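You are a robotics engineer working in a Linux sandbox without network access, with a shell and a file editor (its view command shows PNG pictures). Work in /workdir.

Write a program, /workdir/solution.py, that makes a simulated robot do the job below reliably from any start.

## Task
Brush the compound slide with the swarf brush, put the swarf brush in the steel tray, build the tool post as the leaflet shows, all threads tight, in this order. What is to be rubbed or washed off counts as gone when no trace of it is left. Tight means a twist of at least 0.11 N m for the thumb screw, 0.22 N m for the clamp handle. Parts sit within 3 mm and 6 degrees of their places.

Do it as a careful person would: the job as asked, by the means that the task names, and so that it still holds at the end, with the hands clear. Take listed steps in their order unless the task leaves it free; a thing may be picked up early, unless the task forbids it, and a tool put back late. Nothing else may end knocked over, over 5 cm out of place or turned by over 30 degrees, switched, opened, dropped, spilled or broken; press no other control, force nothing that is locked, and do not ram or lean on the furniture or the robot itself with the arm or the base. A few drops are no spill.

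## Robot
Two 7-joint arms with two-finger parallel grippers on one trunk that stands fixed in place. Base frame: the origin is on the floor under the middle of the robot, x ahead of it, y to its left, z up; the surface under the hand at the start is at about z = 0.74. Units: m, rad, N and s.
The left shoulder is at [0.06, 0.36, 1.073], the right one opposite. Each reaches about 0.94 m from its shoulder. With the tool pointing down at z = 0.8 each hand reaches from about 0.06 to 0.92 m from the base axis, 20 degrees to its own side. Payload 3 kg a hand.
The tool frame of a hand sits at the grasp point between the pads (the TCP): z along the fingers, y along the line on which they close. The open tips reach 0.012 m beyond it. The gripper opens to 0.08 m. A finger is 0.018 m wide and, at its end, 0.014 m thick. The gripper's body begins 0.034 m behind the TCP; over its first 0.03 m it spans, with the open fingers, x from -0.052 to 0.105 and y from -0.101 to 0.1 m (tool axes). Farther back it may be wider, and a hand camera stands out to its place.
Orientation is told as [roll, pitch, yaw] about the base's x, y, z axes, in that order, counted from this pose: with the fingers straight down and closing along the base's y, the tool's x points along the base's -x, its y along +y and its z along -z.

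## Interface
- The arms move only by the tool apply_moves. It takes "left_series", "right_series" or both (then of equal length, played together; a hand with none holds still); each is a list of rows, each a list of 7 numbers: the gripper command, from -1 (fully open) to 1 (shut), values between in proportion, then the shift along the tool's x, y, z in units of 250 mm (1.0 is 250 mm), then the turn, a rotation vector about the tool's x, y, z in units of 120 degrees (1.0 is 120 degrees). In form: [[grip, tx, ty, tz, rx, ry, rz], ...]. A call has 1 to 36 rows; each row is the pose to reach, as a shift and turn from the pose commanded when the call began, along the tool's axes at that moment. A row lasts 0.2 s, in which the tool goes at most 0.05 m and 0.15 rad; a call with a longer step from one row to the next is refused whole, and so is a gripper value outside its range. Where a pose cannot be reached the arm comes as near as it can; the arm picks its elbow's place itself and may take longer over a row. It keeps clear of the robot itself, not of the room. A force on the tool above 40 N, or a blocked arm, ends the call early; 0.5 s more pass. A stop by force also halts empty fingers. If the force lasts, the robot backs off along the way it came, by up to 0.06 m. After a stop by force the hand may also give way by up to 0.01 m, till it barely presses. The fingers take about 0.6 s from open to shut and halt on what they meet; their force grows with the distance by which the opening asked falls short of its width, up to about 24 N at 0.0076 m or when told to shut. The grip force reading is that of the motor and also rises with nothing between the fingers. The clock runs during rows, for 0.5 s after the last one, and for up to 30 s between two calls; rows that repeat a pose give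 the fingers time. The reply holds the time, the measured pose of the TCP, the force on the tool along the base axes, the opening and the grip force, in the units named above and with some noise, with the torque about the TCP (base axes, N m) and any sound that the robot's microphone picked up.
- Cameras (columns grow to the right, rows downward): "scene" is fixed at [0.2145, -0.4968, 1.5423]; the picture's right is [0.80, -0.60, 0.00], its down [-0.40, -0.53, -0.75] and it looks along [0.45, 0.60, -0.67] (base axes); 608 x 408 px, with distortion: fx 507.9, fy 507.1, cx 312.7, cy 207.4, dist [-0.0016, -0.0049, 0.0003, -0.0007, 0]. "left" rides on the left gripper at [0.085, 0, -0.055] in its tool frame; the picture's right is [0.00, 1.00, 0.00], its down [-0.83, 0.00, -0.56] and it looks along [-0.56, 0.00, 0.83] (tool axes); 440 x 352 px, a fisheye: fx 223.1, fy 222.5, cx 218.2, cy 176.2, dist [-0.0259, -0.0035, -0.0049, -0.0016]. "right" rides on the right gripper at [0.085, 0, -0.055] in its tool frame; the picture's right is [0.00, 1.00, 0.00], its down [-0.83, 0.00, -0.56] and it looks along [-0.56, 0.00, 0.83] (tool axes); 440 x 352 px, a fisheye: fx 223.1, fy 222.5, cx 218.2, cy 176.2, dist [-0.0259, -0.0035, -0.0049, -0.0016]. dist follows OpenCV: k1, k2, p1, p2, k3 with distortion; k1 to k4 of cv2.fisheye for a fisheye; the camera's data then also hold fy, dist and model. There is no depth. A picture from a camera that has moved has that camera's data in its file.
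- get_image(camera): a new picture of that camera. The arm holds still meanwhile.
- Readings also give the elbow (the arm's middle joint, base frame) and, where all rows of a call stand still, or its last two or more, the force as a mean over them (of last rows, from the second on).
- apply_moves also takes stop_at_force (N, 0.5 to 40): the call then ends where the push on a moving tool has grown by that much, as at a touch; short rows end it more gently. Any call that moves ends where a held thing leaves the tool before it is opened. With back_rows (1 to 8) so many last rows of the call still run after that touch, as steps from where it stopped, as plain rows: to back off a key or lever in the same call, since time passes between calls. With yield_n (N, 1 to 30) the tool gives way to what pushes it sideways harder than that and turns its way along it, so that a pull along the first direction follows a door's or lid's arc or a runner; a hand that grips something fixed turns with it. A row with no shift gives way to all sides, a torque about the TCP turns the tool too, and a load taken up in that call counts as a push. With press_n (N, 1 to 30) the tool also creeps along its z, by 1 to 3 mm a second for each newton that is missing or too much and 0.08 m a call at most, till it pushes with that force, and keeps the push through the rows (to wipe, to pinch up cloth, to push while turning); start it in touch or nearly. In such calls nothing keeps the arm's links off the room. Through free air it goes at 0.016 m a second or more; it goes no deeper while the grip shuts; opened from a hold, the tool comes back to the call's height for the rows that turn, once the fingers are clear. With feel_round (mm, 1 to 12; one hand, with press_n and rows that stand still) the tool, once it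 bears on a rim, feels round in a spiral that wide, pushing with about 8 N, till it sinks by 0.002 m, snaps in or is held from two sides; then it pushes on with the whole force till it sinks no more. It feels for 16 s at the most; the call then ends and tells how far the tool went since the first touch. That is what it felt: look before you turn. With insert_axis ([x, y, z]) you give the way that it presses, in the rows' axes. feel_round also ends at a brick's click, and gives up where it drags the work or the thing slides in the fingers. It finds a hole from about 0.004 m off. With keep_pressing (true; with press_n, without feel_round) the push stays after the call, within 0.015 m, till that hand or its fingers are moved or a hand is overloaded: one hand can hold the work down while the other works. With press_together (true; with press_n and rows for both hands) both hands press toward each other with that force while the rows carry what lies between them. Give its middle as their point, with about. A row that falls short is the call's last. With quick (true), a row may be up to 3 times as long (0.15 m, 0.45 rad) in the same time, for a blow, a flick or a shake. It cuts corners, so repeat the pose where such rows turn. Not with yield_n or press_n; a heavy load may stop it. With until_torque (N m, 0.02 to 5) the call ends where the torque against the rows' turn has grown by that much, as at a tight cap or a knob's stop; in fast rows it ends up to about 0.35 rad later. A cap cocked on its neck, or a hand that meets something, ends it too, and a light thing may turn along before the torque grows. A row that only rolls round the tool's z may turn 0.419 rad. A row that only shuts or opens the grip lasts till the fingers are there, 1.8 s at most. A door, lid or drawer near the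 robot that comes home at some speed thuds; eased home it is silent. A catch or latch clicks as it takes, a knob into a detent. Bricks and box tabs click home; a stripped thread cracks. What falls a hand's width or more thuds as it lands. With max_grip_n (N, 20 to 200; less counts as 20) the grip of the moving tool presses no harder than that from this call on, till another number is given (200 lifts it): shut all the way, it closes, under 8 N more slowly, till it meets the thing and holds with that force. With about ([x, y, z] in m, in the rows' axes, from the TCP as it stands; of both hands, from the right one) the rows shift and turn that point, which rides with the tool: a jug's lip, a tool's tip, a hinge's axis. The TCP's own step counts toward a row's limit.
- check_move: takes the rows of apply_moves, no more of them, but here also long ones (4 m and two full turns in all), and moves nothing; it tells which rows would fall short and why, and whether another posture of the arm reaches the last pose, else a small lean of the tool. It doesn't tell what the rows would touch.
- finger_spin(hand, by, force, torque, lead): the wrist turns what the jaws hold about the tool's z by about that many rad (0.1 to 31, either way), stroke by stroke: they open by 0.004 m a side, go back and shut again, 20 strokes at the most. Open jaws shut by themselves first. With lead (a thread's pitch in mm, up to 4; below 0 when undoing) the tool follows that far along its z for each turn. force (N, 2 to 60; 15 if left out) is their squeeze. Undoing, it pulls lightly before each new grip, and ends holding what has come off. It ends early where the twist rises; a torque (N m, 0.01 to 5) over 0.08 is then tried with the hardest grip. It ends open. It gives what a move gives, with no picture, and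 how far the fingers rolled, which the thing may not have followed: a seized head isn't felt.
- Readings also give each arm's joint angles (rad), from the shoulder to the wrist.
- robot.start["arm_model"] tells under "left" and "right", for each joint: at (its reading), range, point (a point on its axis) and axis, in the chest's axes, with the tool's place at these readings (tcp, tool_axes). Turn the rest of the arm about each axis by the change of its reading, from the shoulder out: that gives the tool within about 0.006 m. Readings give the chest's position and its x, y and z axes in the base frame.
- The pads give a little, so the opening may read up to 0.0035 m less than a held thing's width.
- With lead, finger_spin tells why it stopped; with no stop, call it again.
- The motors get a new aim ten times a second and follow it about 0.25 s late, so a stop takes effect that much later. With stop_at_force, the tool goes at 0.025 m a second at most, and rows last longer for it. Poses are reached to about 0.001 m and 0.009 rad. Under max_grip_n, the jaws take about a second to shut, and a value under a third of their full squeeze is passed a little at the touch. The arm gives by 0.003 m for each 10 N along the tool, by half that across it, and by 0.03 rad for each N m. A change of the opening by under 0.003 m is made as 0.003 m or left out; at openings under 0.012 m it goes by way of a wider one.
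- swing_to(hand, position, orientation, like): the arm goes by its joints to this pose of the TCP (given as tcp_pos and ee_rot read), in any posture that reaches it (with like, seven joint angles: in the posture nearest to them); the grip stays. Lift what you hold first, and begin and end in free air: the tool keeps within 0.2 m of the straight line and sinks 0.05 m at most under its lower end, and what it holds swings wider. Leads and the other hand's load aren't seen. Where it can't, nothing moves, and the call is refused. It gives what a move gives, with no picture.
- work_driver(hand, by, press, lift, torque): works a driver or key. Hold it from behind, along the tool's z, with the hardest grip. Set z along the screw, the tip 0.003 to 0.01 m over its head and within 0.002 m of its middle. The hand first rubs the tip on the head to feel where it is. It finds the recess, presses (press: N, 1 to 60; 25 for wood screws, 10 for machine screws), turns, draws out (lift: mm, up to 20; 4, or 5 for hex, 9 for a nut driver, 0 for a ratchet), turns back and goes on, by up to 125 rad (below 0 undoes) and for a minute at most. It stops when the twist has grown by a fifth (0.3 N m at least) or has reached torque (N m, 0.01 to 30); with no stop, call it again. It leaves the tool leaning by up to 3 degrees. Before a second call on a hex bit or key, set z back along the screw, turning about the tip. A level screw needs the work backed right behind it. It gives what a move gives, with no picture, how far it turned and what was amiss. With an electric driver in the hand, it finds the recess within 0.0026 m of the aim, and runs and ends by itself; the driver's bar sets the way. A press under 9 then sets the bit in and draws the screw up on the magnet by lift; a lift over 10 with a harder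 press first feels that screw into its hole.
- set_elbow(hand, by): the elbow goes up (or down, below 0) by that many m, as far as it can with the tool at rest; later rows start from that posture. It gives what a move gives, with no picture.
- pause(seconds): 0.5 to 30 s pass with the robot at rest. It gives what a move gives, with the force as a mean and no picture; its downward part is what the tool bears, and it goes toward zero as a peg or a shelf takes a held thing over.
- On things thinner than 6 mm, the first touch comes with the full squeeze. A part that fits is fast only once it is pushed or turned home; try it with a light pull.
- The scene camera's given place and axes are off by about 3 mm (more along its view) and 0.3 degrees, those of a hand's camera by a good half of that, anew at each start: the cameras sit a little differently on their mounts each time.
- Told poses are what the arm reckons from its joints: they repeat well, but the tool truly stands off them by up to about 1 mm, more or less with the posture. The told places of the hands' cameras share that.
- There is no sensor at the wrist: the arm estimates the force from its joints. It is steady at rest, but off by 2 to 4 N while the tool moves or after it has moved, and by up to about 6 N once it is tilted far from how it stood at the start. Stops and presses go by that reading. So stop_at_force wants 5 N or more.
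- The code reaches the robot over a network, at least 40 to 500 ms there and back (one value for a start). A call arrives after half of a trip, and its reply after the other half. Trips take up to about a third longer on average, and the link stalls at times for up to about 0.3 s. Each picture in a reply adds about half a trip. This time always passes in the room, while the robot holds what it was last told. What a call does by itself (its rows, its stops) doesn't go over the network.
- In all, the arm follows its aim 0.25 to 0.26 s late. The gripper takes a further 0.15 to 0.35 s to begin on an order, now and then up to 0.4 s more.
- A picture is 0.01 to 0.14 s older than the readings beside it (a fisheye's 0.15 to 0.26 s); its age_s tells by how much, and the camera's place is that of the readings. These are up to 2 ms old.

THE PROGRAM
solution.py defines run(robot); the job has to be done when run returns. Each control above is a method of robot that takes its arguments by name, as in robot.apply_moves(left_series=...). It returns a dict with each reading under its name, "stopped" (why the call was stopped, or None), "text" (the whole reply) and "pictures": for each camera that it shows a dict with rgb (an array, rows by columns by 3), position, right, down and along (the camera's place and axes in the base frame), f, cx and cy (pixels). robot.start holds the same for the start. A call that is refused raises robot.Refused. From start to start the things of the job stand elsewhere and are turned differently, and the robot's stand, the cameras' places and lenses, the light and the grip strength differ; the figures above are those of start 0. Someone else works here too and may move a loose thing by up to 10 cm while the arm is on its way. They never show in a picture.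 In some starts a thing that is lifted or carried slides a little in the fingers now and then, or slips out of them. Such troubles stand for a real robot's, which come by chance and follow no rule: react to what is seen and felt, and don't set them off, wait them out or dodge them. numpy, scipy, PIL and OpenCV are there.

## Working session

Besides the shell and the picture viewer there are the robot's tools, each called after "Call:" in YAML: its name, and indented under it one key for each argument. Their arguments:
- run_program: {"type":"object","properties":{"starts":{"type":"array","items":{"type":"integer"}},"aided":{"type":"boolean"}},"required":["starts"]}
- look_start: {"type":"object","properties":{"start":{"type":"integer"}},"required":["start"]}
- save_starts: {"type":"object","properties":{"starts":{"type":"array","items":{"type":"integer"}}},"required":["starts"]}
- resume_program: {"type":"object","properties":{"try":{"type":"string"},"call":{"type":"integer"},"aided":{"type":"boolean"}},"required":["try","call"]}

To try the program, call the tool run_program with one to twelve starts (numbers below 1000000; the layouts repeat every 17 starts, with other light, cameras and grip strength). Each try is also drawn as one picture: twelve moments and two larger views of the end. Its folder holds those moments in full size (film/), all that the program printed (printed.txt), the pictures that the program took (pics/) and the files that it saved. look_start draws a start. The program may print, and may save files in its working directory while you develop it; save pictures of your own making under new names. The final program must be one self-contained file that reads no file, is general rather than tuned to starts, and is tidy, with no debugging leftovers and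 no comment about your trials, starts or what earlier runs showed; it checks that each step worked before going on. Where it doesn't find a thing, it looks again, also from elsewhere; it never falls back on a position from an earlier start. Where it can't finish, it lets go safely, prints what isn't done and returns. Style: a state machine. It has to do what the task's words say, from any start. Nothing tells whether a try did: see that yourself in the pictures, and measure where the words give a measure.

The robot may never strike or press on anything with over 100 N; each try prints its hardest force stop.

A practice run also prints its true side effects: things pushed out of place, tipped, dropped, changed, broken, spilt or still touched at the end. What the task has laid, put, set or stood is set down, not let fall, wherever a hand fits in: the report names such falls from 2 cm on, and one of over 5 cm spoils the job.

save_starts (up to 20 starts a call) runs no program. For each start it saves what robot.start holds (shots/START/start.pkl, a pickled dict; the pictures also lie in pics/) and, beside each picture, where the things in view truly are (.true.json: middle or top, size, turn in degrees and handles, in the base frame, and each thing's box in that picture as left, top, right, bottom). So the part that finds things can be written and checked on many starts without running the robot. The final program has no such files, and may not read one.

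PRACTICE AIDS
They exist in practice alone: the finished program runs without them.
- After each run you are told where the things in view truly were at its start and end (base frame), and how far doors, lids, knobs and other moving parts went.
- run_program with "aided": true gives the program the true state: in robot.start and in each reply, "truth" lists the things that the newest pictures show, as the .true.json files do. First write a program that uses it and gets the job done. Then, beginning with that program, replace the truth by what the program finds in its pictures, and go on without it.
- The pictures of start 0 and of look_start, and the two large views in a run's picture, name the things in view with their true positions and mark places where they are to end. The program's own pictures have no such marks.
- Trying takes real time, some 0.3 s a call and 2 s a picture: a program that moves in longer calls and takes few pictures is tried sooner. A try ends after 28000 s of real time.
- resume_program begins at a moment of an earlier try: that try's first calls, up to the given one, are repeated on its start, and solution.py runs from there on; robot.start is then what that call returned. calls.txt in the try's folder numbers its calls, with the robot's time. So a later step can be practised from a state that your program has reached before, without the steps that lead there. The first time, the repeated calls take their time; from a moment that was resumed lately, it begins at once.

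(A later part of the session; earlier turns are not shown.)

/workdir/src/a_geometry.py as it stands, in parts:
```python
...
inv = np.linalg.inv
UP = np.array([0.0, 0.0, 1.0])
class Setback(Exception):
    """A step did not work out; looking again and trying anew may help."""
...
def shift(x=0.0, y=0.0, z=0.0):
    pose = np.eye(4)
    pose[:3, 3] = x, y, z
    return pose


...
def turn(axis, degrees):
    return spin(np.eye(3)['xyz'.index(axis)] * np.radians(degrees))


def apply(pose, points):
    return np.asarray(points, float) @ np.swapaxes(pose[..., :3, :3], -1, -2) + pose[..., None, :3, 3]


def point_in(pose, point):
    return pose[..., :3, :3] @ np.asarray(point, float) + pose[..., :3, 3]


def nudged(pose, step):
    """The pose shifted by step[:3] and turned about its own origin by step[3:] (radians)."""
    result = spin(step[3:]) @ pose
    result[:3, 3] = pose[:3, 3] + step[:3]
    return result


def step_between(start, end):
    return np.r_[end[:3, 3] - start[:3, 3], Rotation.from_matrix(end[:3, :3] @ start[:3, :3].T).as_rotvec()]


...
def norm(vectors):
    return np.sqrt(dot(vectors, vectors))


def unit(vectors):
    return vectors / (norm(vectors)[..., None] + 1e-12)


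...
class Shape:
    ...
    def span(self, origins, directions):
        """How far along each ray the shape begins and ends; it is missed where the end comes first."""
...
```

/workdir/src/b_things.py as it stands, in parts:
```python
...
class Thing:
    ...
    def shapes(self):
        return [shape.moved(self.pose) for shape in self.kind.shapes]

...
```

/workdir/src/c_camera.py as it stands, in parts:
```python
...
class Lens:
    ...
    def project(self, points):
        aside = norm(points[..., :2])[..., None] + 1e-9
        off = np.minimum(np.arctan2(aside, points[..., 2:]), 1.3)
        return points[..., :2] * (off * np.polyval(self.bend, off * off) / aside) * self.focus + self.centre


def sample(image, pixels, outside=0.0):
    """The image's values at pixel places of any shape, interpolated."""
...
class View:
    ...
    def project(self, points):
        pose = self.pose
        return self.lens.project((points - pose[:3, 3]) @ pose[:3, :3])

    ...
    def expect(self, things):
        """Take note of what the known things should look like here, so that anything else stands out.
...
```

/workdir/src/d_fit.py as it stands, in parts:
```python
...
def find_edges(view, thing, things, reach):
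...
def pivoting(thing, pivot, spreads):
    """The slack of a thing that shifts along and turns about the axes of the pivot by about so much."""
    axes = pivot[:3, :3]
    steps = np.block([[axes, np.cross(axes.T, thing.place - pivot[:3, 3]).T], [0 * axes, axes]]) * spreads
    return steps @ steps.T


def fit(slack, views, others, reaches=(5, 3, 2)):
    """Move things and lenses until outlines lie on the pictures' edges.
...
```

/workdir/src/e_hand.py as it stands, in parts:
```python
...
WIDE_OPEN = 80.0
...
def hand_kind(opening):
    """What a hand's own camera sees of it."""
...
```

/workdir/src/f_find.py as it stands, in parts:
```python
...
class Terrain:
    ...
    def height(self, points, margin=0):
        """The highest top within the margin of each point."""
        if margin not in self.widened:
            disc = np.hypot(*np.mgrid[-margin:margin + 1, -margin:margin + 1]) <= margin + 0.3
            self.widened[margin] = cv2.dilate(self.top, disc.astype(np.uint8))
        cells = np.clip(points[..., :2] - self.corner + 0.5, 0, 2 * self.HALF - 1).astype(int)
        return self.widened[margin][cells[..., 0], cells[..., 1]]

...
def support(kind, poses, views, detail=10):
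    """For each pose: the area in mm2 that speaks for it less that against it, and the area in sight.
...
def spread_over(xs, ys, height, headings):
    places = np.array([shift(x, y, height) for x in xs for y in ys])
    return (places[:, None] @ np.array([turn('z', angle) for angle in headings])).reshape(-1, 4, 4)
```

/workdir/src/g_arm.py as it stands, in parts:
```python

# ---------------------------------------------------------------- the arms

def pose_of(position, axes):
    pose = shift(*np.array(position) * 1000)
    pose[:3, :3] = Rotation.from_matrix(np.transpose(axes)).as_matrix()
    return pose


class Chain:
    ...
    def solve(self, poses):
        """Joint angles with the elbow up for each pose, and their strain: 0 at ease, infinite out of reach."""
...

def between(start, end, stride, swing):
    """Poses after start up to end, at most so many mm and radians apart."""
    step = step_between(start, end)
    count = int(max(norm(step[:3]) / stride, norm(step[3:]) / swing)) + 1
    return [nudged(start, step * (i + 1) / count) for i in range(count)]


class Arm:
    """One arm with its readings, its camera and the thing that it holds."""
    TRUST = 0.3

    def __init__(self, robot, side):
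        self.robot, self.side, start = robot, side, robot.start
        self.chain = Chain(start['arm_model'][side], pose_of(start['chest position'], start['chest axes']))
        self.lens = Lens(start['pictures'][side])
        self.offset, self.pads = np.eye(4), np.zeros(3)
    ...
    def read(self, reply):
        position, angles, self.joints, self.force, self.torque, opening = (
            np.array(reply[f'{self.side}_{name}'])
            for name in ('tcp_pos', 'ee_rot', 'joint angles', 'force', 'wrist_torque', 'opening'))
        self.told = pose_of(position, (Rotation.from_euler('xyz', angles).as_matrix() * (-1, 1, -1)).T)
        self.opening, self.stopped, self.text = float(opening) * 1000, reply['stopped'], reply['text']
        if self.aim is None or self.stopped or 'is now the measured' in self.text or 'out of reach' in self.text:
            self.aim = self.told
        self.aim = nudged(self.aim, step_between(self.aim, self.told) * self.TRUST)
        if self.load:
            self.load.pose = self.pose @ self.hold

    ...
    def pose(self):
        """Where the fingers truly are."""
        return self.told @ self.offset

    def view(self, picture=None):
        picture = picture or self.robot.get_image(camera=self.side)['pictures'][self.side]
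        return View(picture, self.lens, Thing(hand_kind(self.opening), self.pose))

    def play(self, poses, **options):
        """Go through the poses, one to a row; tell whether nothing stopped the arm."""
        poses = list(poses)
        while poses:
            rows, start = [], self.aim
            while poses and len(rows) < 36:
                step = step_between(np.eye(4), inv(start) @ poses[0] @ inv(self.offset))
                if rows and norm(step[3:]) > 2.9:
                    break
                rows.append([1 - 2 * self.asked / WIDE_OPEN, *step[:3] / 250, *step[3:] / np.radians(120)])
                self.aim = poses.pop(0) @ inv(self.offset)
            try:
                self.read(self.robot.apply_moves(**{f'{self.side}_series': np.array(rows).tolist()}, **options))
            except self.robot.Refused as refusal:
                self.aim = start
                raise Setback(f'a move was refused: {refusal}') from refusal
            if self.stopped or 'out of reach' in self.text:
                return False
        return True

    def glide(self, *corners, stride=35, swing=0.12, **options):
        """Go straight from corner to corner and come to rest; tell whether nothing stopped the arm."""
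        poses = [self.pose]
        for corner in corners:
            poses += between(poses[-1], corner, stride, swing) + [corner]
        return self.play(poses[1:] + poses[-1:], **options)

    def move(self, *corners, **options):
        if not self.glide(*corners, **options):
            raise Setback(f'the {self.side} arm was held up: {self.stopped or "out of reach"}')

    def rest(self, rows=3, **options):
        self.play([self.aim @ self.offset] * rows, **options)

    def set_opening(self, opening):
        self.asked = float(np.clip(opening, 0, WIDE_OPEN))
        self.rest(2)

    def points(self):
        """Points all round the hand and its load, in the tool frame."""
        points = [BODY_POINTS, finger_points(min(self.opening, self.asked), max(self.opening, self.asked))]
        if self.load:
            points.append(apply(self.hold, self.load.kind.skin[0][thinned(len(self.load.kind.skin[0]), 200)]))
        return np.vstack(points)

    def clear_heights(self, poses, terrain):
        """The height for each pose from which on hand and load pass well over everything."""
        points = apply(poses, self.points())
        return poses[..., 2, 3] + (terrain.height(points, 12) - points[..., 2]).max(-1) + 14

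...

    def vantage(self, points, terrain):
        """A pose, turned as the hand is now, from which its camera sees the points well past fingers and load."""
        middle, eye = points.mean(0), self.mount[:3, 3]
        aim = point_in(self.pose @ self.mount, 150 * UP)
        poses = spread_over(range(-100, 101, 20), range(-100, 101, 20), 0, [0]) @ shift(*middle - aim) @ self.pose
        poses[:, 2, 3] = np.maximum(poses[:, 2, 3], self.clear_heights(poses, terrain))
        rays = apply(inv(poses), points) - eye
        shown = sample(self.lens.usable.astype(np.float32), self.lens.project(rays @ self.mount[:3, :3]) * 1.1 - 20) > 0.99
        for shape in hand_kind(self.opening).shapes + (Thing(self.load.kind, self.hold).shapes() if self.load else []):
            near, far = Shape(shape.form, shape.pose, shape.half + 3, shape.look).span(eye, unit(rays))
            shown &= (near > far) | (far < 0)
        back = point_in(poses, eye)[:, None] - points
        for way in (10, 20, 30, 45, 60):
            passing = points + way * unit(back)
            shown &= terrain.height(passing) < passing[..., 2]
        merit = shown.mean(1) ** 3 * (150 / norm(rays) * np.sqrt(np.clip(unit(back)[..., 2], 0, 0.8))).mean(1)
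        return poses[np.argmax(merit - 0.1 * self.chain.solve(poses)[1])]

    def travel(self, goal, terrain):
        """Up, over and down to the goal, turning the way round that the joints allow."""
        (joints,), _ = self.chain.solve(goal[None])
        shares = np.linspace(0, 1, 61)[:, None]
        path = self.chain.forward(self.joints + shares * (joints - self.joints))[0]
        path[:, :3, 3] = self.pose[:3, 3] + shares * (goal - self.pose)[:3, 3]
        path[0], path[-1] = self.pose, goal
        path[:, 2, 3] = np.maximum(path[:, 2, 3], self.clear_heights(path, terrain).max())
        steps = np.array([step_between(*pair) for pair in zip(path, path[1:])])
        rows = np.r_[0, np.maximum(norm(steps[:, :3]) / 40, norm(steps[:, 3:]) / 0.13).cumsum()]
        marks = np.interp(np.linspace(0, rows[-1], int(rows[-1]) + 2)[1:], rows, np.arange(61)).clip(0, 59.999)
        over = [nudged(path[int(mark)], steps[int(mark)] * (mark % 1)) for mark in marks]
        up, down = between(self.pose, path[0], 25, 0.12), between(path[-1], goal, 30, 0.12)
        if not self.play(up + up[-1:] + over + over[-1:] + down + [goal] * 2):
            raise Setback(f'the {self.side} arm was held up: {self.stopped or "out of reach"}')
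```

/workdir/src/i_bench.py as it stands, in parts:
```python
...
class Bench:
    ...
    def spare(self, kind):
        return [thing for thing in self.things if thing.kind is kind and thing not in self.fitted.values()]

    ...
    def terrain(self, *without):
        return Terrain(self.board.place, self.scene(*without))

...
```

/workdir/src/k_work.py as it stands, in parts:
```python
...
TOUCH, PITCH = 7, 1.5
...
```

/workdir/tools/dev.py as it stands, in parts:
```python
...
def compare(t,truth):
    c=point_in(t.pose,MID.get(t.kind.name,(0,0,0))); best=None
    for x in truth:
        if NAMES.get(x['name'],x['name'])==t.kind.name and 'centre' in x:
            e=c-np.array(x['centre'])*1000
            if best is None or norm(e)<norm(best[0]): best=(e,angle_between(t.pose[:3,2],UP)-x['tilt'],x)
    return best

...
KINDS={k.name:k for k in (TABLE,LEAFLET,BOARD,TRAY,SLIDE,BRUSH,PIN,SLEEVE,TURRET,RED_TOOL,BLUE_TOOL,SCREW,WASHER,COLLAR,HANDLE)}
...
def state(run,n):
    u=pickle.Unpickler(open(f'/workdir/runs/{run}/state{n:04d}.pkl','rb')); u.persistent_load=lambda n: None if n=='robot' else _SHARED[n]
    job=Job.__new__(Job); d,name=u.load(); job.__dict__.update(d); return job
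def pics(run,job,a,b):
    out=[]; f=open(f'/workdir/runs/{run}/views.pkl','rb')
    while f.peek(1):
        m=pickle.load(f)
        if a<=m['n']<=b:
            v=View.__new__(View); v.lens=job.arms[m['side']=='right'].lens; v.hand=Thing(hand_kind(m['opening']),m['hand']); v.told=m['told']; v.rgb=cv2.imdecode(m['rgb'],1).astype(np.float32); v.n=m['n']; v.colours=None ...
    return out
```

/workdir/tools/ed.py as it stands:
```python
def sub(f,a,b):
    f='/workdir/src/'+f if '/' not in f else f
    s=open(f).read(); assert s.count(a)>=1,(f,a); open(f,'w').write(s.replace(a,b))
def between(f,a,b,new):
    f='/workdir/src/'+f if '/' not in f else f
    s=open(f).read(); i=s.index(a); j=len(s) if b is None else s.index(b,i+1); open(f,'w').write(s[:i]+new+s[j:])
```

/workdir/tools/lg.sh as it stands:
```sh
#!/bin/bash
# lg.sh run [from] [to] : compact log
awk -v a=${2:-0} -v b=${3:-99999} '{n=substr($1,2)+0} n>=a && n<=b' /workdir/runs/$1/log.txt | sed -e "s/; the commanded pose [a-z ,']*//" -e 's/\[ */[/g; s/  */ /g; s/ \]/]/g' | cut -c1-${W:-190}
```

```bash
cd /workdir && W=170 tools/lg.sh 023_start0 0 1700 | grep -v '\] truth' | grep -v 'confirm' | sed -n 1,190p
```

```text
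[0 0s] ==== ORIENT real 0s
[0 0s] board [744.8 112.23 755.] -0.12 48.7834 0.58
[0 0s] ==== SURVEY index pin real 1s
[31 64s] calibration left [0.52 0.43 2.3 -0.3 -0.03 -0.11] pads [0.38 0.36 1.19] [0.18 0.16 0.09]
[31 64s] calibration right [1.8 0.96 -0.26 -0.1 0.08 0.1] pads [0.32 0.27 1.02] [0.16 0.18 0.1]
[31 64s] calibration left [0.51 1.03 2.13 -0.19 -0. -0.11] pads [0.1 0.4 0.97] [0.18 0.16 0.1]
[31 64s] calibration right [1.86 1.36 -0.39 -0.02 0.06 0.1] pads [0.12 0.28 0.86] [0.17 0.18 0.09]
[31 64s] found 15 missing []
[31 64s] ==== SECURE index pin real 74s
[31 64s] pick thumb screw right cost 0.84 at pick 0.33 flaw 0.05 arrival 0.44 tilt 19.64 grasp [2.75 0. 4.76] [-0.5 0. -0.87] 18.0 31.1
[38 100s] pick thumb screw right cost 0.96 at pick 0.42 flaw 0.05 arrival 0.44 tilt 20.38 grasp [2.75 0. 4.76] [-0.5 0. -0.87] 18.0 31.1
[43 110s] grip thumb screw 16.8 for 18.0 [0. 0.3 1.3]
[45 112s] hold thumb screw 0.65 [-0.04 0.06 0.14 -0.05 -0.51 -0.03] opening 16.8
[45 112s] drop goal 0.46 [660.1 135.77 791.05] tilt 30.47 run 0 lift 0
[47 117s] hold thumb screw 0.62 [0.43 -0.01 0.4 0.05 3.59 0.02] opening 16.8
[50 125s] sank stopped in row 20 [-0.2 0.16 -0.32] [0.5 1.9 -0.2] 16.8
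[52 128s] ==== BRUSH index pin real 123s
[52 128s] pick swarf brush left cost 0.85 at pick 0.01 flaw 0.17 arrival 0.55 tilt 4.86 grasp [-14.78 0. 8.97] [0.09 0. -1.] 24.0 37.1
[61 150s] pick swarf brush left cost 0.76 at pick 0.01 flaw 0.17 arrival 0.55 tilt 5.05 grasp [-14.78 0. 8.97] [0.09 0. -1.] 24.0 37.1
[66 160s] grip swarf brush 23.2 for 24.0 [-0.1 -0.3 0.]
[68 162s] hold swarf brush 0.5 [-0.19 -0.14 -0.56 0.08 0.44 0.23] opening 23.2
[68 162s] drop goal 0.38 [688.49 93.74 820.8] tilt 21.56 run 0 lift 0
[70 167s] hold swarf brush 0.47 [0.28 0.01 -0.08 0.02 0.01 0.15] opening 23.2
[72 170s] hold swarf brush 0.45 [0.21 -0.07 0.05 0.04 0.19 -0.09] opening 23.2
[79 190s] hold swarf brush 0.46 [0.08 0.01 -0.99 0.01 -4.11 -0.38] opening 23.2
[79 190s] swarf left [0.99 0.99 0.95 0.95] deeper 0
[86 210s] hold swarf brush 0.52 [0.18 0.05 -1.44 0.03 -5.2 -0.38] opening 23.2
[86 210s] swarf left [0.96 0.95 0. 0.99] deeper 2
[89 217s] !! None left hand out of reach, approached as far as the arm can: row 7 (row 7: the arm is stretched; short by 0.008 m and 0.0 rad)
[89 217s] SETBACK the left arm was held up: out of reach
[89 217s] ==== RECOVER index pin real 243s
[90 219s] drop goal 0.04 [649.36 291.39 762.04] tilt 3.71 run 0 lift 0
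[92 224s] hold swarf brush 0.48 [0.44 0.03 0.98 0.02 -6.11 -0.13] opening 23.2
[92 224s] drop goal 0.05 [649.36 291.39 762.04] tilt 9.82 run 0 lift 0
[94 227s] hold swarf brush 0.48 [0.34 0.01 0.74 -0.01 -3.2 0.04] opening 23.2
[97 233s] sank stopped in row 10 [0.89 -0.31 -0.77] [-1.3 1.3 -0.2] 23.2
[99 236s] ==== SURVEY index pin real 265s
[129 296s] found 15 missing []
[129 296s] ==== BRUSH index pin real 312s
[129 296s] pick swarf brush left cost 0.91 at pick 0.01 flaw 0.26 arrival 0.55 tilt 5.0 grasp [-14.78 0. 8.97] [0.09 0. -1.] 24.0 37.1
[138 324s] pick swarf brush left cost 0.84 at pick 0.01 flaw 0.26 arrival 0.55 tilt 5.0 grasp [-14.78 0. 8.97] [0.09 0. -1.] 24.0 37.1
[143 335s] grip swarf brush 23.2 for 24.0 [0.4 0. 0.4]
[145 337s] hold swarf brush 0.47 [-0.56 0.12 0.58 -0.06 -0.88 -0.36] opening 23.2
[145 337s] drop goal 0.33 [688.19 50.32 820.77] tilt 22.87 run 0 lift 0
[147 342s] hold swarf brush 0.45 [-0.44 -0.08 -0.77 0.01 -0.51 0.12] opening 23.2
[154 362s] hold swarf brush 0.48 [-0.21 -0. -1.36 0.02 -4.55 0.01] opening 23.2
[154 362s] swarf left [1.13 1.21 0.96 1.03] deeper 0
[161 383s] hold swarf brush 0.49 [0.51 -0.03 -0.96 0.03 -6.4 -0.2] opening 23.2
[161 383s] swarf left [1.14 1.24 0.98 1.1] deeper 2
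[164 391s] !! None left hand out of reach, approached as far as the arm can: row 6 (row 6: the arm is stretched; short by 0.003 m and 0.0 rad)
[164 391s] SETBACK the left arm was held up: out of reach
[164 391s] ==== RECOVER index pin real 431s
[165 393s] drop goal 0.07 [649.36 291.39 762.04] tilt 7.37 run 0 lift 0
[167 398s] hold swarf brush 0.45 [-0.21 -0.05 -0.38 0.03 -7.47 -0.04] opening 23.2
[167 398s] drop goal 0.13 [649.36 291.39 762.04] tilt 14.85 run 0 lift 0
[169 400s] hold swarf brush 0.52 [-0.29 -0.03 -0.7 -0.01 -3.28 -0.02] opening 23.2
[172 406s] sank stopped in row 8 ( [0.64 -0.51 0.89] [-0.9 -0.3 1.2] 23.2
[174 409s] ==== SURVEY index pin real 453s
[204 469s] found 15 missing []
[204 469s] ==== BRUSH index pin real 500s
[204 469s] pick swarf brush left cost 1.06 at pick 0.01 flaw 0.39 arrival 0.55 tilt 5.0 grasp [-15.05 0. 11.95] [0.09 0. -1.] 24.0 37.1
[213 498s] pick swarf brush left cost 0.99 at pick 0.01 flaw 0.39 arrival 0.55 tilt 5.0 grasp [-15.05 0. 11.95] [0.09 0. -1.] 24.0 37.1
[218 508s] grip swarf brush 23.0 for 24.0 [1.4 0.6 0.]
[220 510s] hold swarf brush 0.5 [0.91 0.09 0.7 -0.07 -0.95 -0.56] opening 23.0
[220 510s] drop goal 0.46 [688.43 49.96 820.77] tilt 22.94 run 0 lift 0
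[222 515s] hold swarf brush 0.49 [-0.38 -0.02 0.87 0. -0.71 -0.11] opening 23.0
[229 535s] hold swarf brush 0.51 [-0.54 -0.03 -1.24 -0.04 -6.23 -0.03] opening 23.0
[229 535s] swarf left [1.12 1.22 0.96 1.05] deeper 0
[232 546s] !! None left hand out of reach, approached as far as the arm can: row 17 (row 17: the arm is stretched; short by 0.005 m and 0.0 rad)
[232 546s] SETBACK the left arm was held up: out of reach
[232 546s] ==== RECOVER index pin real 578s
[233 548s] drop goal 0.04 [649.36 291.39 762.04] tilt 2.93 run 0 lift 0
[235 552s] hold swarf brush 0.5 [-1.24 0.05 -1.21 -0.07 -7.57 0.07] opening 23.0
[235 552s] drop goal 0.07 [649.36 291.39 762.04] tilt 10.5 run 0 lift 0
[237 555s] hold swarf brush 0.51 [0.16 -0.14 0.52 0.05 0.5 0.12] opening 23.0
[240 561s] sank stopped in row 10 [0.79 0.15 -1.38] [-0.4 0.1 0.4] 23.0
[242 565s] ==== SURVEY index pin real 599s
[272 625s] found 15 missing []
[272 625s] ==== BRUSH index pin real 648s
[272 625s] pick swarf brush left cost 1.07 at pick 0.01 flaw 0.29 arrival 0.55 tilt 5.0 grasp [-14.92 0. 10.46] [0.09 0. -1.] 24.0 37.1
[281 656s] pick swarf brush left cost 0.88 at pick 0.01 flaw 0.29 arrival 0.55 tilt 5.0 grasp [-14.92 0. 10.46] [0.09 0. -1.] 24.0 37.1
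[286 666s] grip swarf brush 23.0 for 24.0 [-1.9 -1. -1.5]
[288 669s] hold swarf brush 0.58 [-0.48 -0.15 0.61 -0. -1.05 -0.24] opening 23.0
[288 669s] drop goal 0.24 [688.34 50.12 820.78] tilt 20.94 run 0 lift 0
[290 674s] hold swarf brush 0.51 [2.97 0.31 -0.6 -0.09 2.56 0.52] opening 23.0
[297 693s] hold swarf brush 0.55 [1.14 -0.07 -1.05 0. 3.9 0.03] opening 23.0
[297 693s] swarf left [0.46 0.51 0.55 0.12] deeper 0
[304 714s] hold swarf brush 0.51 [0.46 -0. -1.9 -0. 3.84 -0.14] opening 23.0
[304 714s] swarf left [0.48 0.55 0.46 0.17] deeper 0
[307 724s] !! None left hand out of reach, approached as far as the arm can: row 17 (row 17: the arm is stretched; short by 0.004 m and 0.0 rad)
[307 724s] SETBACK the left arm was held up: out of reach
[307 724s] ==== RECOVER index pin real 760s
[308 726s] drop goal 0.04 [649.36 291.39 762.04] tilt 4.28 run 0 lift 0
[310 730s] hold swarf brush 0.46 [0.52 0.02 -0.84 0.04 0.1 0.35] opening 23.0
[313 736s] sank stopped in row 6 ( [-0.47 0.61 2.14] [-0.3 -0.6 0.] 23.0
[315 739s] ==== SURVEY index pin real 777s
[345 803s] found 15 missing []
[345 803s] ==== BRUSH index pin real 832s
[345 803s] pick swarf brush left cost 0.88 at pick 0.07 flaw 0.22 arrival 0.48 tilt 12.0 grasp [-16.18 0. 10.27] [0.21 0. -0.98] 24.0 37.1
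[354 834s] pick swarf brush left cost 0.77 at pick 0.07 flaw 0.22 arrival 0.48 tilt 12.0 grasp [-16.18 0. 10.27] [0.21 0. -0.98] 24.0 37.1
[359 844s] grip swarf brush 23.0 for 24.0 [-0.6 0.4 0.6]
[361 846s] hold swarf brush 0.46 [0.52 0.09 1.12 -0.1 -0.73 -0.42] opening 23.0
[361 846s] drop goal 0.14 [688.26 50.19 820.77] tilt 15.72 run 0 lift 0
[363 851s] hold swarf brush 0.42 [-0.15 -0.04 0.27 -0.01 -0.81 -0.06] opening 23.0
[370 871s] hold swarf brush 0.36 [1.05 -0.07 0.74 0.08 2.13 0.29] opening 23.0
[370 871s] swarf left [1.09 1.14 0.86 0.98] deeper 0
[377 893s] hold swarf brush 0.43 [-0.68 -0.01 1.3 0.01 0.56 0.08] opening 23.0
[377 893s] swarf left [1.03 0.97 0.8 0.62] deeper 2
[384 914s] hold swarf brush 0.42 [0.12 0.01 0.23 0. 0.01 0.1] opening 23.0
[384 914s] swarf left [1.02 0.96 0.88 0.61] deeper 4
[391 936s] hold swarf brush 0.41 [-0.58 -0.01 0.15 -0.02 -1.15 -0.17] opening 23.0
[391 936s] swarf left [1.02 0.95 0.8 0.61] deeper 6
[398 957s] hold swarf brush 0.39 [0.22 -0.05 0.17 0.05 0.08 0.23] opening 23.0
[398 957s] swarf left [1.12 1.19 0.9 1.04] deeper 6
[405 978s] hold swarf brush 0.39 [-0.62 -0.01 0.64 0.02 -1.15 0.09] opening 23.0
[405 978s] swarf left [1.12 1.18 0.86 1.03] deeper 6
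[412 1000s] hold swarf brush 0.4 [0.05 -0.04 -0.01 0.03 -0.6 0.12] opening 23.0
[412 1000s] swarf left [1.12 1.15 0.85 0.99] deeper 6
[419 1021s] hold swarf brush 0.38 [0.1 -0.06 -0.11 0.01 -0.1 -0.06] opening 23.0
[419 1021s] swarf left [1.09 1.14 0.86 0.98] deeper 6
[419 1021s] SETBACK some swarf does not come off
[419 1021s] ==== FINISH index pin real 1180s
[420 1026s] END real 1185s
```

```bash
cd /workdir && W=160 tools/lg.sh 023_start1 0 5000 | grep -v '\] truth' | grep -v 'confirm' | grep -v ' pick ' | grep -v calibration | cut -d' ' -f1,3- | sed -n 1,175p
```

```text
[0 ==== ORIENT real 0s
[0 board [744.39 112.24 755.] -0.03 45.535557 0.54
[0 ==== SURVEY index pin real 1s
[31 found 15 missing []
[31 ==== SECURE index pin real 74s
[45 grip thumb screw 16.6 for 18.0 [0.8 1.7 0.]
[47 hold thumb screw 0.71 [-0.29 -0.07 -0.29 0.07 0.45 -0.06] opening 16.6
[47 drop goal 0.99 [660.12 135.88 791.05] tilt 37.44 run 0 lift 0
[49 hold thumb screw 0.66 [-0.49 0.02 -0.73 -0.02 0.54 0.02] opening 16.6
[52 sank stopped in row 7 ( [-0.09 -0.65 16.96] [1.4 0.6 0.9] 16.6
[54 sank stopped in row 16 [0.22 1.25 1.16] [2.2 1.8 1.5] 16.6
[56 ==== BRUSH index pin real 127s
[68 grip swarf brush 23.0 for 24.0 [0.1 -0.1 0.7]
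[70 hold swarf brush 0.46 [0.05 -0.06 1.07 0.01 -1.72 0.17] opening 23.0
[70 drop goal 0.62 [688.35 94.33 820.76] tilt 23.72 run 0 lift 0
[72 hold swarf brush 0.39 [-1.35 -0.03 -0.03 -0.01 -0.75 -0.06] opening 23.0
[74 hold swarf brush 0.39 [-0.65 -0.01 -0.74 0.04 4.31 0.05] opening 23.0
[81 hold swarf brush 0.5 [0.08 -0.03 -0.85 -0. -6.59 0.04] opening 17.0
[81 swarf left [0.9 0.78 0.69 0.8] deeper 0
[88 hold swarf brush 0.42 [-1.04 0.05 0.33 -0.02 -0.18 0.06] opening 17.0
[88 swarf left [0.09 0.13 0. 0.07] deeper 2
[95 hold swarf brush 0.42 [-0.43 0.07 -0.31 -0.01 0.53 -0.07] opening 17.0
[95 swarf left [0.03 0.14 0. 0.07] deeper 2
[95 ==== STOW index pin real 263s
[95 drop goal 0.33 [745.23 438.02 765.99] tilt 0.59 run 0 lift 0
[97 hold swarf brush 0.42 [-0.21 -0. -2.42 -0.03 -4.48 -0.] opening 17.0
[97 SETBACK the tray is no longer where it was
[97 ==== RECOVER index pin real 269s
[98 drop goal 0.14 [705.3 291.42 762.02] tilt 3.92 run 0 lift 0
[100 hold swarf brush 0.35 [0.11 0.01 -1.02 -0.01 -3.36 0.13] opening 17.0
[103 sank stopped in row 7 ( [-0.1 0.58 4.64] [-1.4 1.6 2.4] 16.8
[105 ==== SURVEY index pin real 288s
[135 found 15 missing []
[135 ==== STOW index pin real 336s
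[149 grip swarf brush 23.0 for 24.0 [2. 0.4 -0.4]
[151 hold swarf brush 0.49 [-0.14 -0.06 0.75 -0.01 -1.83 0.29] opening 23.0
[151 drop goal 0.37 [745.2 438.19 766.] tilt 6.83 run 0 lift 0
[153 hold swarf brush 0.52 [-0.01 0.03 -0.48 -0.01 0.15 0.09] opening 23.0
[156 sank stopped in row 10 [0.96 0.67 -0.66] [0.5 0.8 0.7] 23.0
[160 ==== FIT index pin real 379s
[173 grip index pin 6.7 for 8.0 [1.4 0. -0.5]
[175 hold index pin 0.49 [-0.58 0.01 -0.26 -0.02 -2.24 -0.01] opening 6.7
[175 drop goal 4.86 [789.16 116.4 778.96] tilt 22.27 run 0 lift 2
[177 hold index pin 0.82 [-0.32 -0.04 -0.18 0.02 -1.22 0.] opening 6.7
[180 sank stopped in row 16 [-0.18 0.04 1.38] [0.3 -0.8 0.5] 6.7
[184 seat index pin 0.84 -0.15 [-0.09 0.01 -0.19 -0.01 -0.07 -0.]
[184 ==== FIT centre sleeve real 427s
[197 grip centre sleeve 19.3 for 20.0 [-0.3 -0.5 1.7]
[199 hold centre sleeve 0.76 [0.32 -0.1 -0.2 0.1 -0.19 0.06] opening 19.3
[199 drop goal 1.11 [770.53 135.7 801.47] tilt 30.22 run 0 lift 0
[201 hold centre sleeve 0.75 [0.29 -0.08 -0.17 0.09 0.59 0.05] opening 19.3
[205 sank stopped in row 21 [0.53 0.33 0.75] [-0.7 0.7 1.] 19.3
[209 seat centre sleeve 0.7 0.21 [-0.08 0.15 0.2 -0.25 -0.34 -0.]
[209 ==== FIT tool turret real 494s
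[223 grip tool turret 57.5 for 58.0 [-2.6 0.7 -0.3]
[225 hold tool turret 0.75 [-0.38 -0.05 -0.49 0.03 0.18 0.] opening 57.5
[225 drop goal 0.0 [769.97 134.81 801.97] tilt 0.15 run 0 lift 0
[227 hold tool turret 0.73 [0.3 -0.08 0.01 0.05 0.14 0.06] opening 57.5
[231 sank stopped in row 18 [0.03 -0.15 0.64] [-0.8 -1.7 -5.2] 57.5
[235 seat tool turret 0.78 0.64 [0.15 -0.06 0.61 -0.08 0.24 0.02]
[235 ==== FIT red tool real 561s
[247 grip red tool 11.5 for 12.0 [0. 1.5 2.]
[249 hold red tool 0.78 [-0.09 0.24 0.04 -0.02 0.73 0.19] opening 11.5
[249 drop goal 1.55 [770.96 158.97 798.56] tilt 4.5 run 0 lift 0
[252 hold red tool 0.82 [-0.4 -0.2 1.61 0.01 -2.1 -0.12] opening 11.5
[256 slid in None [-0.27 -0.53 2.11] [1.6 3.1 -2.6]
[257 sank stopped in row 5 ( [-0.47 -0.43 0.41] [1.5 2.5 -0.5] 11.5
[261 seat red tool 0.74 0.74 [-0.43 -0.45 0.08 0. -0.09 -0.35]
[261 ==== FIT blue tool real 614s
[273 grip blue tool 11.7 for 12.0 [0. 2.1 -1.]
[274 !! stopped in row 6 (left hand): the held thing left the tool6 (left hand): the held thing left the tool; the commanded pose is now the measured one
[274 SETBACK the left arm was held up: stopped in row 6 (left hand): the held thing left the tool
[274 ==== RECOVER blue tool real 635s
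[275 ==== SURVEY blue tool real 636s
[305 found 15 missing []
[305 ==== FIT blue tool real 682s
[319 grip blue tool 11.7 for 12.0 [0.9 0.1 -0.4]
[321 hold blue tool 0.84 [0.02 0.26 -0.08 0.01 0.15 0.33] opening 11.7
[321 drop goal 0.58 [770.29 113.62 798.59] tilt 0.39 run 0 lift 0
[324 hold blue tool 0.83 [0.12 -0.03 0.12 -0.01 -0.31 -0.02] opening 11.7
[328 slid in None [0.16 -0.45 1.92] [0.7 -0.5 -2.5]
[329 sank stopped in row 6 ( [0.36 -1.05 -0.08] [1.2 0.4 -0.3] 11.7
[333 seat blue tool 0.66 0.88 [0.03 -0.73 0.03 0. 0.11 0.27]
[333 ==== FIT thumb screw real 741s
[345 grip thumb screw 6.2 for 7.5 [2.2 -1.5 -0.1]
[347 hold thumb screw 0.64 [0.04 0.05 0.55 -0. 0.3 0.04] opening 6.2
[347 drop stop 10.13 [712.8 -112.59 764.63] tilt 40.08 run 0 lift 2
[349 hold thumb screw 0.61 [0.64 -0.02 0.92 -0.01 1.16 -0.04] opening 6.2
[352 sank stopped in row 9 ( [-0.13 -0.21 0.29] [1.6 -0.5 1.3] 6.2
[367 grip thumb screw 16.6 for 18.0 [0.2 -0.4 0.]
[369 hold thumb screw 0.74 [0.43 0.11 0.54 -0.11 -0.01 0.14] opening 16.6
[369 drop goal 2.4 [793.36 114.2 845.2] tilt 59.9 run 0 lift 0
[371 hold thumb screw 0.63 [-0.12 -0.06 -0.57 0.03 -1.06 -0.03] opening 16.6
[374 sank stopped in row 19 [-0.53 0.18 -0.49] [1.5 2.9 -1.4] 16.6
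[378 seat thumb screw 0.61 0.08 [-0.15 0.01 -0.86 0.15 0.32 -0.]
[378 ==== TIGHTEN thumb screw real 843s
[384 grip thumb screw 17.0 for 18.0 [0.3 2.9 1.3]
[386 stroke thumb screw 0 90 torque -0.23 -0.26 -0.22 force [-2.7 1.4 0.7] [0.7 0.9 -0.7] None 
[388 grip thumb screw 17.0 for 18.0 [0.8 1.6 0.4]
[390 stroke thumb screw 90 90 torque -0.27 -0.28 -0.39 force [-0.3 -0.1 1.6] [0.2 0.5 0.] None 
[392 grip thumb screw 16.6 for 18.0 [-0.1 1. -0.6]
[394 stroke thumb screw 180 90 torque -0.19 -0.27 -0.29 force [1. -2.5 -0.5] [0.4 0. -0.5] None 
[396 grip thumb screw 16.6 for 18.0 [0.2 1.8 0.1]
[398 stroke thumb screw 270 90 torque -0.22 -0.19 -0.23 force [0.9 -1.8 0.] [0.4 0.3 -0.2] None 
[400 grip thumb screw 16.6 for 18.0 [0. 1. 0.1]
[402 stroke thumb screw 360 90 torque -0.21 -0.13 -0.22 force [0.1 -2.1 -0.9] [0.6 0.6 -0.8] None 
[404 grip thumb screw 16.8 for 18.0 [0.1 0.7 -0.3]
[406 stroke thumb screw 450 90 torque -0.14 -0.18 -0.15 force [0.9 -0.7 -0.4] [0.7 -0.2 -0.7] None 
[408 grip thumb screw 16.8 for 18.0 [-0.1 -0.3 -0.3]
[410 stroke thumb screw 540 90 torque -0.19 -0.17 -0.12 force [-0.6 -1.8 -0.7] [0.2 0.1 -1.3] None 
[412 grip thumb screw 16.8 for 18.0 [-0.7 0.1 -0.3]
[414 stroke thumb screw 630 90 torque -0.38 -0.24 -0.2 force [-1.7 -1.5 -1.3] [-1. 0.1 -1.7] None 
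[416 grip thumb screw 16.8 for 18.0 [0.7 0.4 0.8]
[418 stroke thumb screw 720 90 torque -0.22 -0.16 -0.13 force [-2.3 1. 0.2] [0.7 1.2 -0.9] None 
[420 grip thumb screw 16.8 for 18.0 [-1.4 0.5 -0.1]
[422 stroke thumb screw 810 90 torque -0.18 -0.15 -0.14 force [0.3 1.4 -0.2] [0.7 1.5 -0.3] None 
[424 grip thumb screw 16.8 for 18.0 [1.1 -0.2 -0.3]
[426 stroke thumb screw 900 90 torque -0.12 -0.1 -0.11 force [-1.7 1.6 0.3] [0.5 0.5 -1.] None 
[428 grip thumb screw 16.8 for 18.0 [1.3 0.4 -0.4]
[430 stroke thumb screw 990 90 torque -0.21 -0.34 -0.35 force [-1. -1.4 -0.9] [-0.1 0.3 -0.3] None 
[432 grip thumb screw 16.8 for 18.0 [0.7 0.9 -1.7]
[434 stroke thumb screw 1080 90 torque -0.15 -0.16 -0.23 force [-1.8 1.2 0.4] [0.8 0.9 -0.2] None 
[436 grip thumb screw 16.8 for 18.0 [0. 1. -1.]
[438 stroke thumb screw 1170 90 torque -0.12 -0.3 -0.27 force [1.1 1.6 -1.1] [0.8 1.5 -1.1] None 
[440 grip thumb screw 16.8 for 18.0 [0.1 0.2 -1.1]
[442 stroke thumb screw 1260 90 torque -0.29 -0.2 -0.18 force [1.1 0.7 -0.4] [1.1 1.1 -0.2] None 
[444 grip thumb screw 16.8 for 18.0 [0.5 -0.2 -0.8]
[446 stroke thumb screw 1350 90 torque -0.26 -0.19 -0.17 force [0.7 -1.3 -1.2] [1.4 0.3 -1.] None 
[448 grip thumb screw 16.8 for 18.0 [0.5 0.5 -1.6]
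[450 stroke thumb screw 1440 90 torque -0.14 -0.03 -0.21 force [-5. -1. 1.5] [0.8 2.2 0.5] None 
[452 grip thumb screw 16.8 for 18.0 [2.7 -1.2 -0.9]
[454 stroke thumb screw 1530 90 torque -0.1 -0.02 -0.19 force [-4.2 -3.3 -1.6] [0.4 0.6 -1.9] None 
[456 grip thumb screw 16.8 for 18.0 [3.3 -1.4 -2.]
[458 stroke thumb screw 1620 90 torque -0.16 -0.17 -0.34 force [-5.5 -3. 1.7] [1.5 -0.2 0.] None 
[460 grip thumb screw 16.8 for 18.0 [2. -1.1 1.4]
[462 stroke thumb screw 1710 90 torque -0.14 0.03 -0.16 force [-7.2 -2.5 1.1] [0.6 0.9 -1.] None 
[464 grip thumb screw 16.8 for 18.0 [2. -1.1 1.]
[466 stroke thumb screw 1800 90 torque -0.05 0.03 -0.1 force [-4.5 -1.9 0.] [0.2 2.1 -0.4] None 
[468 grip thumb screw 16.8 for 18.0 [3.4 -2.8 -0.2]
[470 stroke thumb screw 1890 90 torque -0.17 -0.14 -0.25 force [-6.3 -1.7 1.] [0.4 0.9 -0.4] None 
[472 grip thumb screw 16.8 for 18.0 [3.9 -2.2 0.]
[474 stroke thumb screw 1980 90 torque -0.14 -0.1 -0.2 force [-3.1 -3. 0.5] [0.8 0.9 -0.4] None 
[476 grip thumb screw 16.8 for 18.0 [2.3 -1.2 -0.5]
[478 stroke thumb screw 2070 90 torque -0.14 -0.17 -0.26 force [-3.6 -4.1 1.3] [1.1 -0.3 0.9] None 
[480 grip thumb screw 16.8 for 18.0 [1.7 -1.9 -0.3]
[482 stroke thumb screw 2160 90 torque -0.18 -0.21 -0.3 force [-3. -3.4 0.8] [1.1 1. -0.3] None 
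[484 grip thumb screw 16.8 for 18.0 [1.1 -2. -0.1]
[486 stroke thumb screw 2250 90 torque -0.14 -0.15 -0.23 force [-4.9 -1.5 0.7] [0.2 0.9 -0.6] None 
[488 ==== FIT thumb screw real 1398s
[501 grip thumb screw 16.8 for 18.0 [1.6 -0.1 -0.3]
[503 hold thumb screw 0.75 [0.27 0.02 0.14 -0.06 0.18 0.07] opening 16.8
[503 drop goal 1.71 [747.89 157.16 845.32] tilt 51.96 run 0 lift 0
[505 hold thumb screw 0.82 [-0.11 -0.05 -0.11 0.01 -0.89 0.01] opening 16.8
[505 SETBACK the tool turret is no longer where it was
[505 ==== RECOVER thumb screw real 1435s
[506 drop goal 2.07 [660.07 91.88 791.05] tilt 51.27 run 0 lift 0
[508 hold thumb screw 0.67 [0.7 -0.03 1.17 0.06 -0.51 -0.06] opening 16.6
[511 sank stopped in row 19 [-0.03 0.25 -0.43] [0.9 1.8 -0.1] 16.6
[513 ==== SURVEY thumb screw real 1466s
[543 found 15 missing []
[543 ==== FIT thumb screw real 1519s
[555 grip thumb screw 16.8 for 18.0 [1. 1.8 1.6]
[557 hold thumb screw 0.65 [0.01 0.14 -0.95 -0.14 0.11 0.01] opening 16.8
[557 drop goal 0.07 [748.36 157.63 845.33] tilt 0.36 run 0 lift 0
[559 hold thumb screw 0.74 [-0.28 -0.19 -0.07 0.24 0.9 -0.01] opening 16.8
[559 SETBACK the tool turret is no longer where it was
[559 ==== RECOVER thumb screw real 1554s
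[560 drop goal 0.01 [660.07 91.88 791.05] tilt 1.04 run 0 lift 0
[562 hold thumb screw 0.75 [0.32 0.01 -0.08 -0.03 -0.85 0.] opening 16.8
[565 sank stopped in row 18 [-0.21 0.03 1.1] [2.1 1.3 0.5] 16.8
[567 ==== SURVEY thumb screw real 1581s
[597 found 15 missing []
[597 ==== FIT thumb screw real 1634s
[611 grip thumb screw 16.8 for 18.0 [1.2 0.3 -0.8]
[613 hold thumb screw 0.63 [-0.28 -0.09 -0.88 0.09 1.89 -0.] opening 16.8
```

```bash
cd /workdir && cat > /tmp/e1.py <<'EOF'
exec(open('/workdir/tools/ed.py').read())
# ---- arm
between('g_arm.py',"        if self.aim is None or self.stopped or","        if self.load:\n            self.load.pose","""        if self.aim is None or self.stopped or 'is now the measured' in self.text or 'out of reach' in self.text:
            self.aim = self.told
""")
between('g_arm.py',"    def play(self","    def rest(self",'''    def play(self, poses, **options):
        """Go through the poses, one to a row; tell whether nothing stopped the arm.

        Rows count from the commanded pose, which is reckoned along and drawn toward the readings in free moves.
        """
        poses = list(poses)
        while poses:
            rows, start = [], self.aim
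            while poses and len(rows) < 36:
                step = step_between(np.eye(4), inv(start) @ poses[0] @ inv(self.offset))
                if rows and norm(step[3:]) > 2.9:
                    break
                rows.append([1 - 2 * self.asked / WIDE_OPEN, *step[:3] / 250, *step[3:] / np.radians(120)])
                self.aim = poses.pop(0) @ inv(self.offset)
            try:
                self.read(self.robot.apply_moves(**{f'{self.side}_series': np.array(rows).tolist()}, **options))
            except self.robot.Refused as refusal:
                self.aim = start
                raise Setback(f'a move was refused: {refusal}') from refusal
            if self.stopped:
                return False
        if not options:
            self.aim = nudged(self.aim, step_between(self.aim, self.told) * self.TRUST)
        return True

    def follow(self, poses, slack=4):
        """Go through the poses, and make sure of ending within the slack of the last."""
        if not self.play(poses) or norm((self.pose - poses[-1])[:3, 3]) > slack:
            raise Setback(f'the {self.side} arm was held up: {self.stopped or "it fell short"}')

    def path(self, corners, stride=35):
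        """The poses that go straight from corner to corner and come to rest."""
        poses = [self.pose]
        for corner in corners:
            poses += between(poses[-1], corner, stride) + [corner]
        return poses[1:] + poses[-1:]

    def move(self, *corners, stride=35, slack=4):
        self.follow(self.path(corners, stride), slack)

    def feel(self, goal, stride, force=TOUCH):
        """Go slowly toward the goal, but stop at a touch; tell whether there was none."""
        return self.play(self.path([goal], stride), stop_at_force=force)

''')
between('g_arm.py',"def between(start","class Arm:",'''def between(start, end, stride):
    """Poses after start up to end, at most a stride and a slight turn apart."""
    step = step_between(start, end)
    count = int(max(norm(step[:3]) / stride, norm(step[3:]) / 0.12)) + 1
    return [nudged(start, step * (i + 1) / count) for i in range(count)]


''')
sub('g_arm.py',"def pose_of(position","TOUCH = 6.5\n\n\ndef pose_of(position")
sub('g_arm.py',"# ---------------------------------------------------------------- the arms\n\n","# ---------------------------------------------------------------- the arms\n\n")
sub('g_arm.py',"def travel(self, goal, terrain):","def travel(self, goal, terrain, slack=4):")
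between('g_arm.py',"        up, down = between(self.pose",None,'''        up, down = between(self.pose, path[0], 25), between(path[-1], goal, 30)
        self.follow(up + up[-1:] + over + over[-1:] + down + [goal] * 2, slack)
''')
between('g_arm.py',"    def vantage(self","    def travel(self",'''    def vantage(self, points, terrain):
        """A pose, tilted as the hand is now, from which its camera sees the points well past fingers and load."""
        middle, eye = points.mean(0), self.mount[:3, 3]
        aim = point_in(self.pose @ self.mount, 150 * UP)
        places = spread_over(range(-120, 121, 20), range(-120, 121, 20), 0, range(-90, 91, 45))
        poses = shift(*middle) @ places @ shift(*-aim) @ self.pose
        poses[:, 2, 3] = np.maximum(poses[:, 2, 3], self.clear_heights(poses, terrain))
        rays = apply(inv(poses), points) - eye
        pixels = self.lens.project(rays @ self.mount[:3, :3])
        shown = sample(self.lens.usable.astype(np.float32), pixels + 0.1 * (pixels - self.lens.centre)) > 0.99
        for shape in hand_kind(self.opening).shapes + Thing(self.load.kind, self.hold).shapes():
            near, far = replace(shape, half=shape.half + 4).span(eye, unit(rays))
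            shown &= (near > far) | (far < 0)
        back = point_in(poses, eye)[:, None] - points
        for way in (10, 20, 30, 45, 60):
            passing = points + way * unit(back)
            shown &= terrain.height(passing) < passing[..., 2]
        merit = shown.mean(1) ** 6 * (150 / norm(rays) * np.sqrt(np.clip(unit(back)[..., 2], 0, 0.8))).mean(1)
        return poses[np.argmax(merit - 0.1 * self.chain.solve(poses)[1])]

''')
EOF
python3 /tmp/e1.py && sed -n 1,12p src/g_arm.py && cat > /tmp/h2.py <<'EOF'
exec(open('/workdir/tools/dev.py').read())
def check_hold(bench, arm, view):
    load, pads, scene = arm.load, arm.pose @ shift(z=4), bench.scene(arm.load)
    view.expect(bench.scene()); view.expect(scene)
    def tried(pose, spreads, reaches):
        thing = Thing(load.kind, pose)
        outlined = fit({thing: pivoting(thing, pads, spreads)}, [view], scene, reaches)
        g,s=support(thing.kind,thing.pose[None],[view])
        e=find_edges(view,thing,scene+[thing],2)
        return outlined,g[0],s[0],len(e.points),thing.pose
    kept = tried(load.pose, (0.25, 0.25, 0.25, 0.005, 0.004, 0.005), (3, 2))
    slides = [pads @ shift(x, 0, z) @ turn('y', angle) @ inv(pads) @ load.pose
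              for x in (-8, -4, 0, 4, 8) for z in (-4, 0, 4, 8) for angle in range(-48, 49, 6)]
    gained, shown = support(load.kind, np.array(slides), [view], 3)
    starts = [load.pose] + [slides[i] for i in np.argsort(-gained / (shown + shown.mean()))[:3]]
    out=[]
    for t in [kept]+[tried(p, (2, 0.3, 2, 0.01, 0.12, 0.01), (8, 5, 3, 2)) for p in starts]:
        mv=step_between(np.eye(4), inv(pads) @ t[4] @ inv(load.pose) @ pads)[[0, 2, 4]] * (1, 1, 57.3)
        e=compare(Thing(load.kind,t[4]),view.m['truth'])
        out.append((t[0],t[1],t[2],t[3],*mv,norm(e[0]) if e else -1))
    load.pose=kept[4]; arm.hold=inv(arm.pose)@load.pose
    return np.array(out)
def one(run):
    states=sorted(int(f[-8:-4]) for f in glob.glob(f'/workdir/runs/{run}/state*.pkl')); last=None; R=[]
    job=state(run,states[min(2,len(states)-1)])
    for v in pics(run,job,0,9999):
        m=v.m
        if not m['load']: last=None; continue
        if 'brush' in m['load'] and v.n>135: continue
        j=state(run,max(s for s in states if s<v.n)); arm=j.arms[m['side']=='right']; b=j.bench
        for t in b.things: t.kind=KINDS[t.kind.name]
        hold=m['hold'] if last is None else last
        arm.told=m['hand']@inv(arm.offset); arm.hold=hold; arm.opening=m['opening']
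        arm.load=b.spare(KINDS[m['load']])[0]; arm.load.pose=arm.pose@hold
        R.append((run,v.n,m['load'],m['opening'],check_hold(b,arm,v))); last=arm.hold
    return R
from multiprocessing import Pool
cv2.setNumThreads(1)
R=sum(Pool(2).map(one,['023_start1','023_start3','023_start0','024_start3','025_start3'],1),[])
pickle.dump(R,open('/tmp/holds.pkl','wb')); print(len(R))
EOF
export OMP_NUM_THREADS=1 OPENBLAS_NUM_THREADS=1; time python3 /tmp/h2.py
```

```text
# ---------------------------------------------------------------- the arms

TOUCH = 6.5


def pose_of(position, axes):
    pose = shift(*np.array(position) * 1000)
    pose[:3, :3] = Rotation.from_matrix(np.transpose(axes)).as_matrix()
    return pose
multiprocessing.pool.RemoteTraceback: 
"""
Traceback (most recent call last):
  File "/tmp/h2.py", line 25, in one
    job=state(run,states[min(2,len(states)-1)])
                  ~~~~~~^^^^^^^^^^^^^^^^^^^^^^
IndexError: list index out of range
"""

The above exception was the direct cause of the following exception:

Traceback (most recent call last):
  File "/tmp/h2.py", line 39, in <module>
    R=sum(Pool(2).map(one,['023_start1','023_start3','023_start0','024_start3','025_start3'],1),[])
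          ~~~~~~~~~~~^^^^^^^^^^^^^^^^^^^^^^^^^^^^^^^^^^^^^^^^^^^^^^^^^^^^^^^^^^^^^^^^^^^^^^^^^^
IndexError: list index out of range

real	0m18.316s
user	0m27.408s
sys	0m2.285s
```

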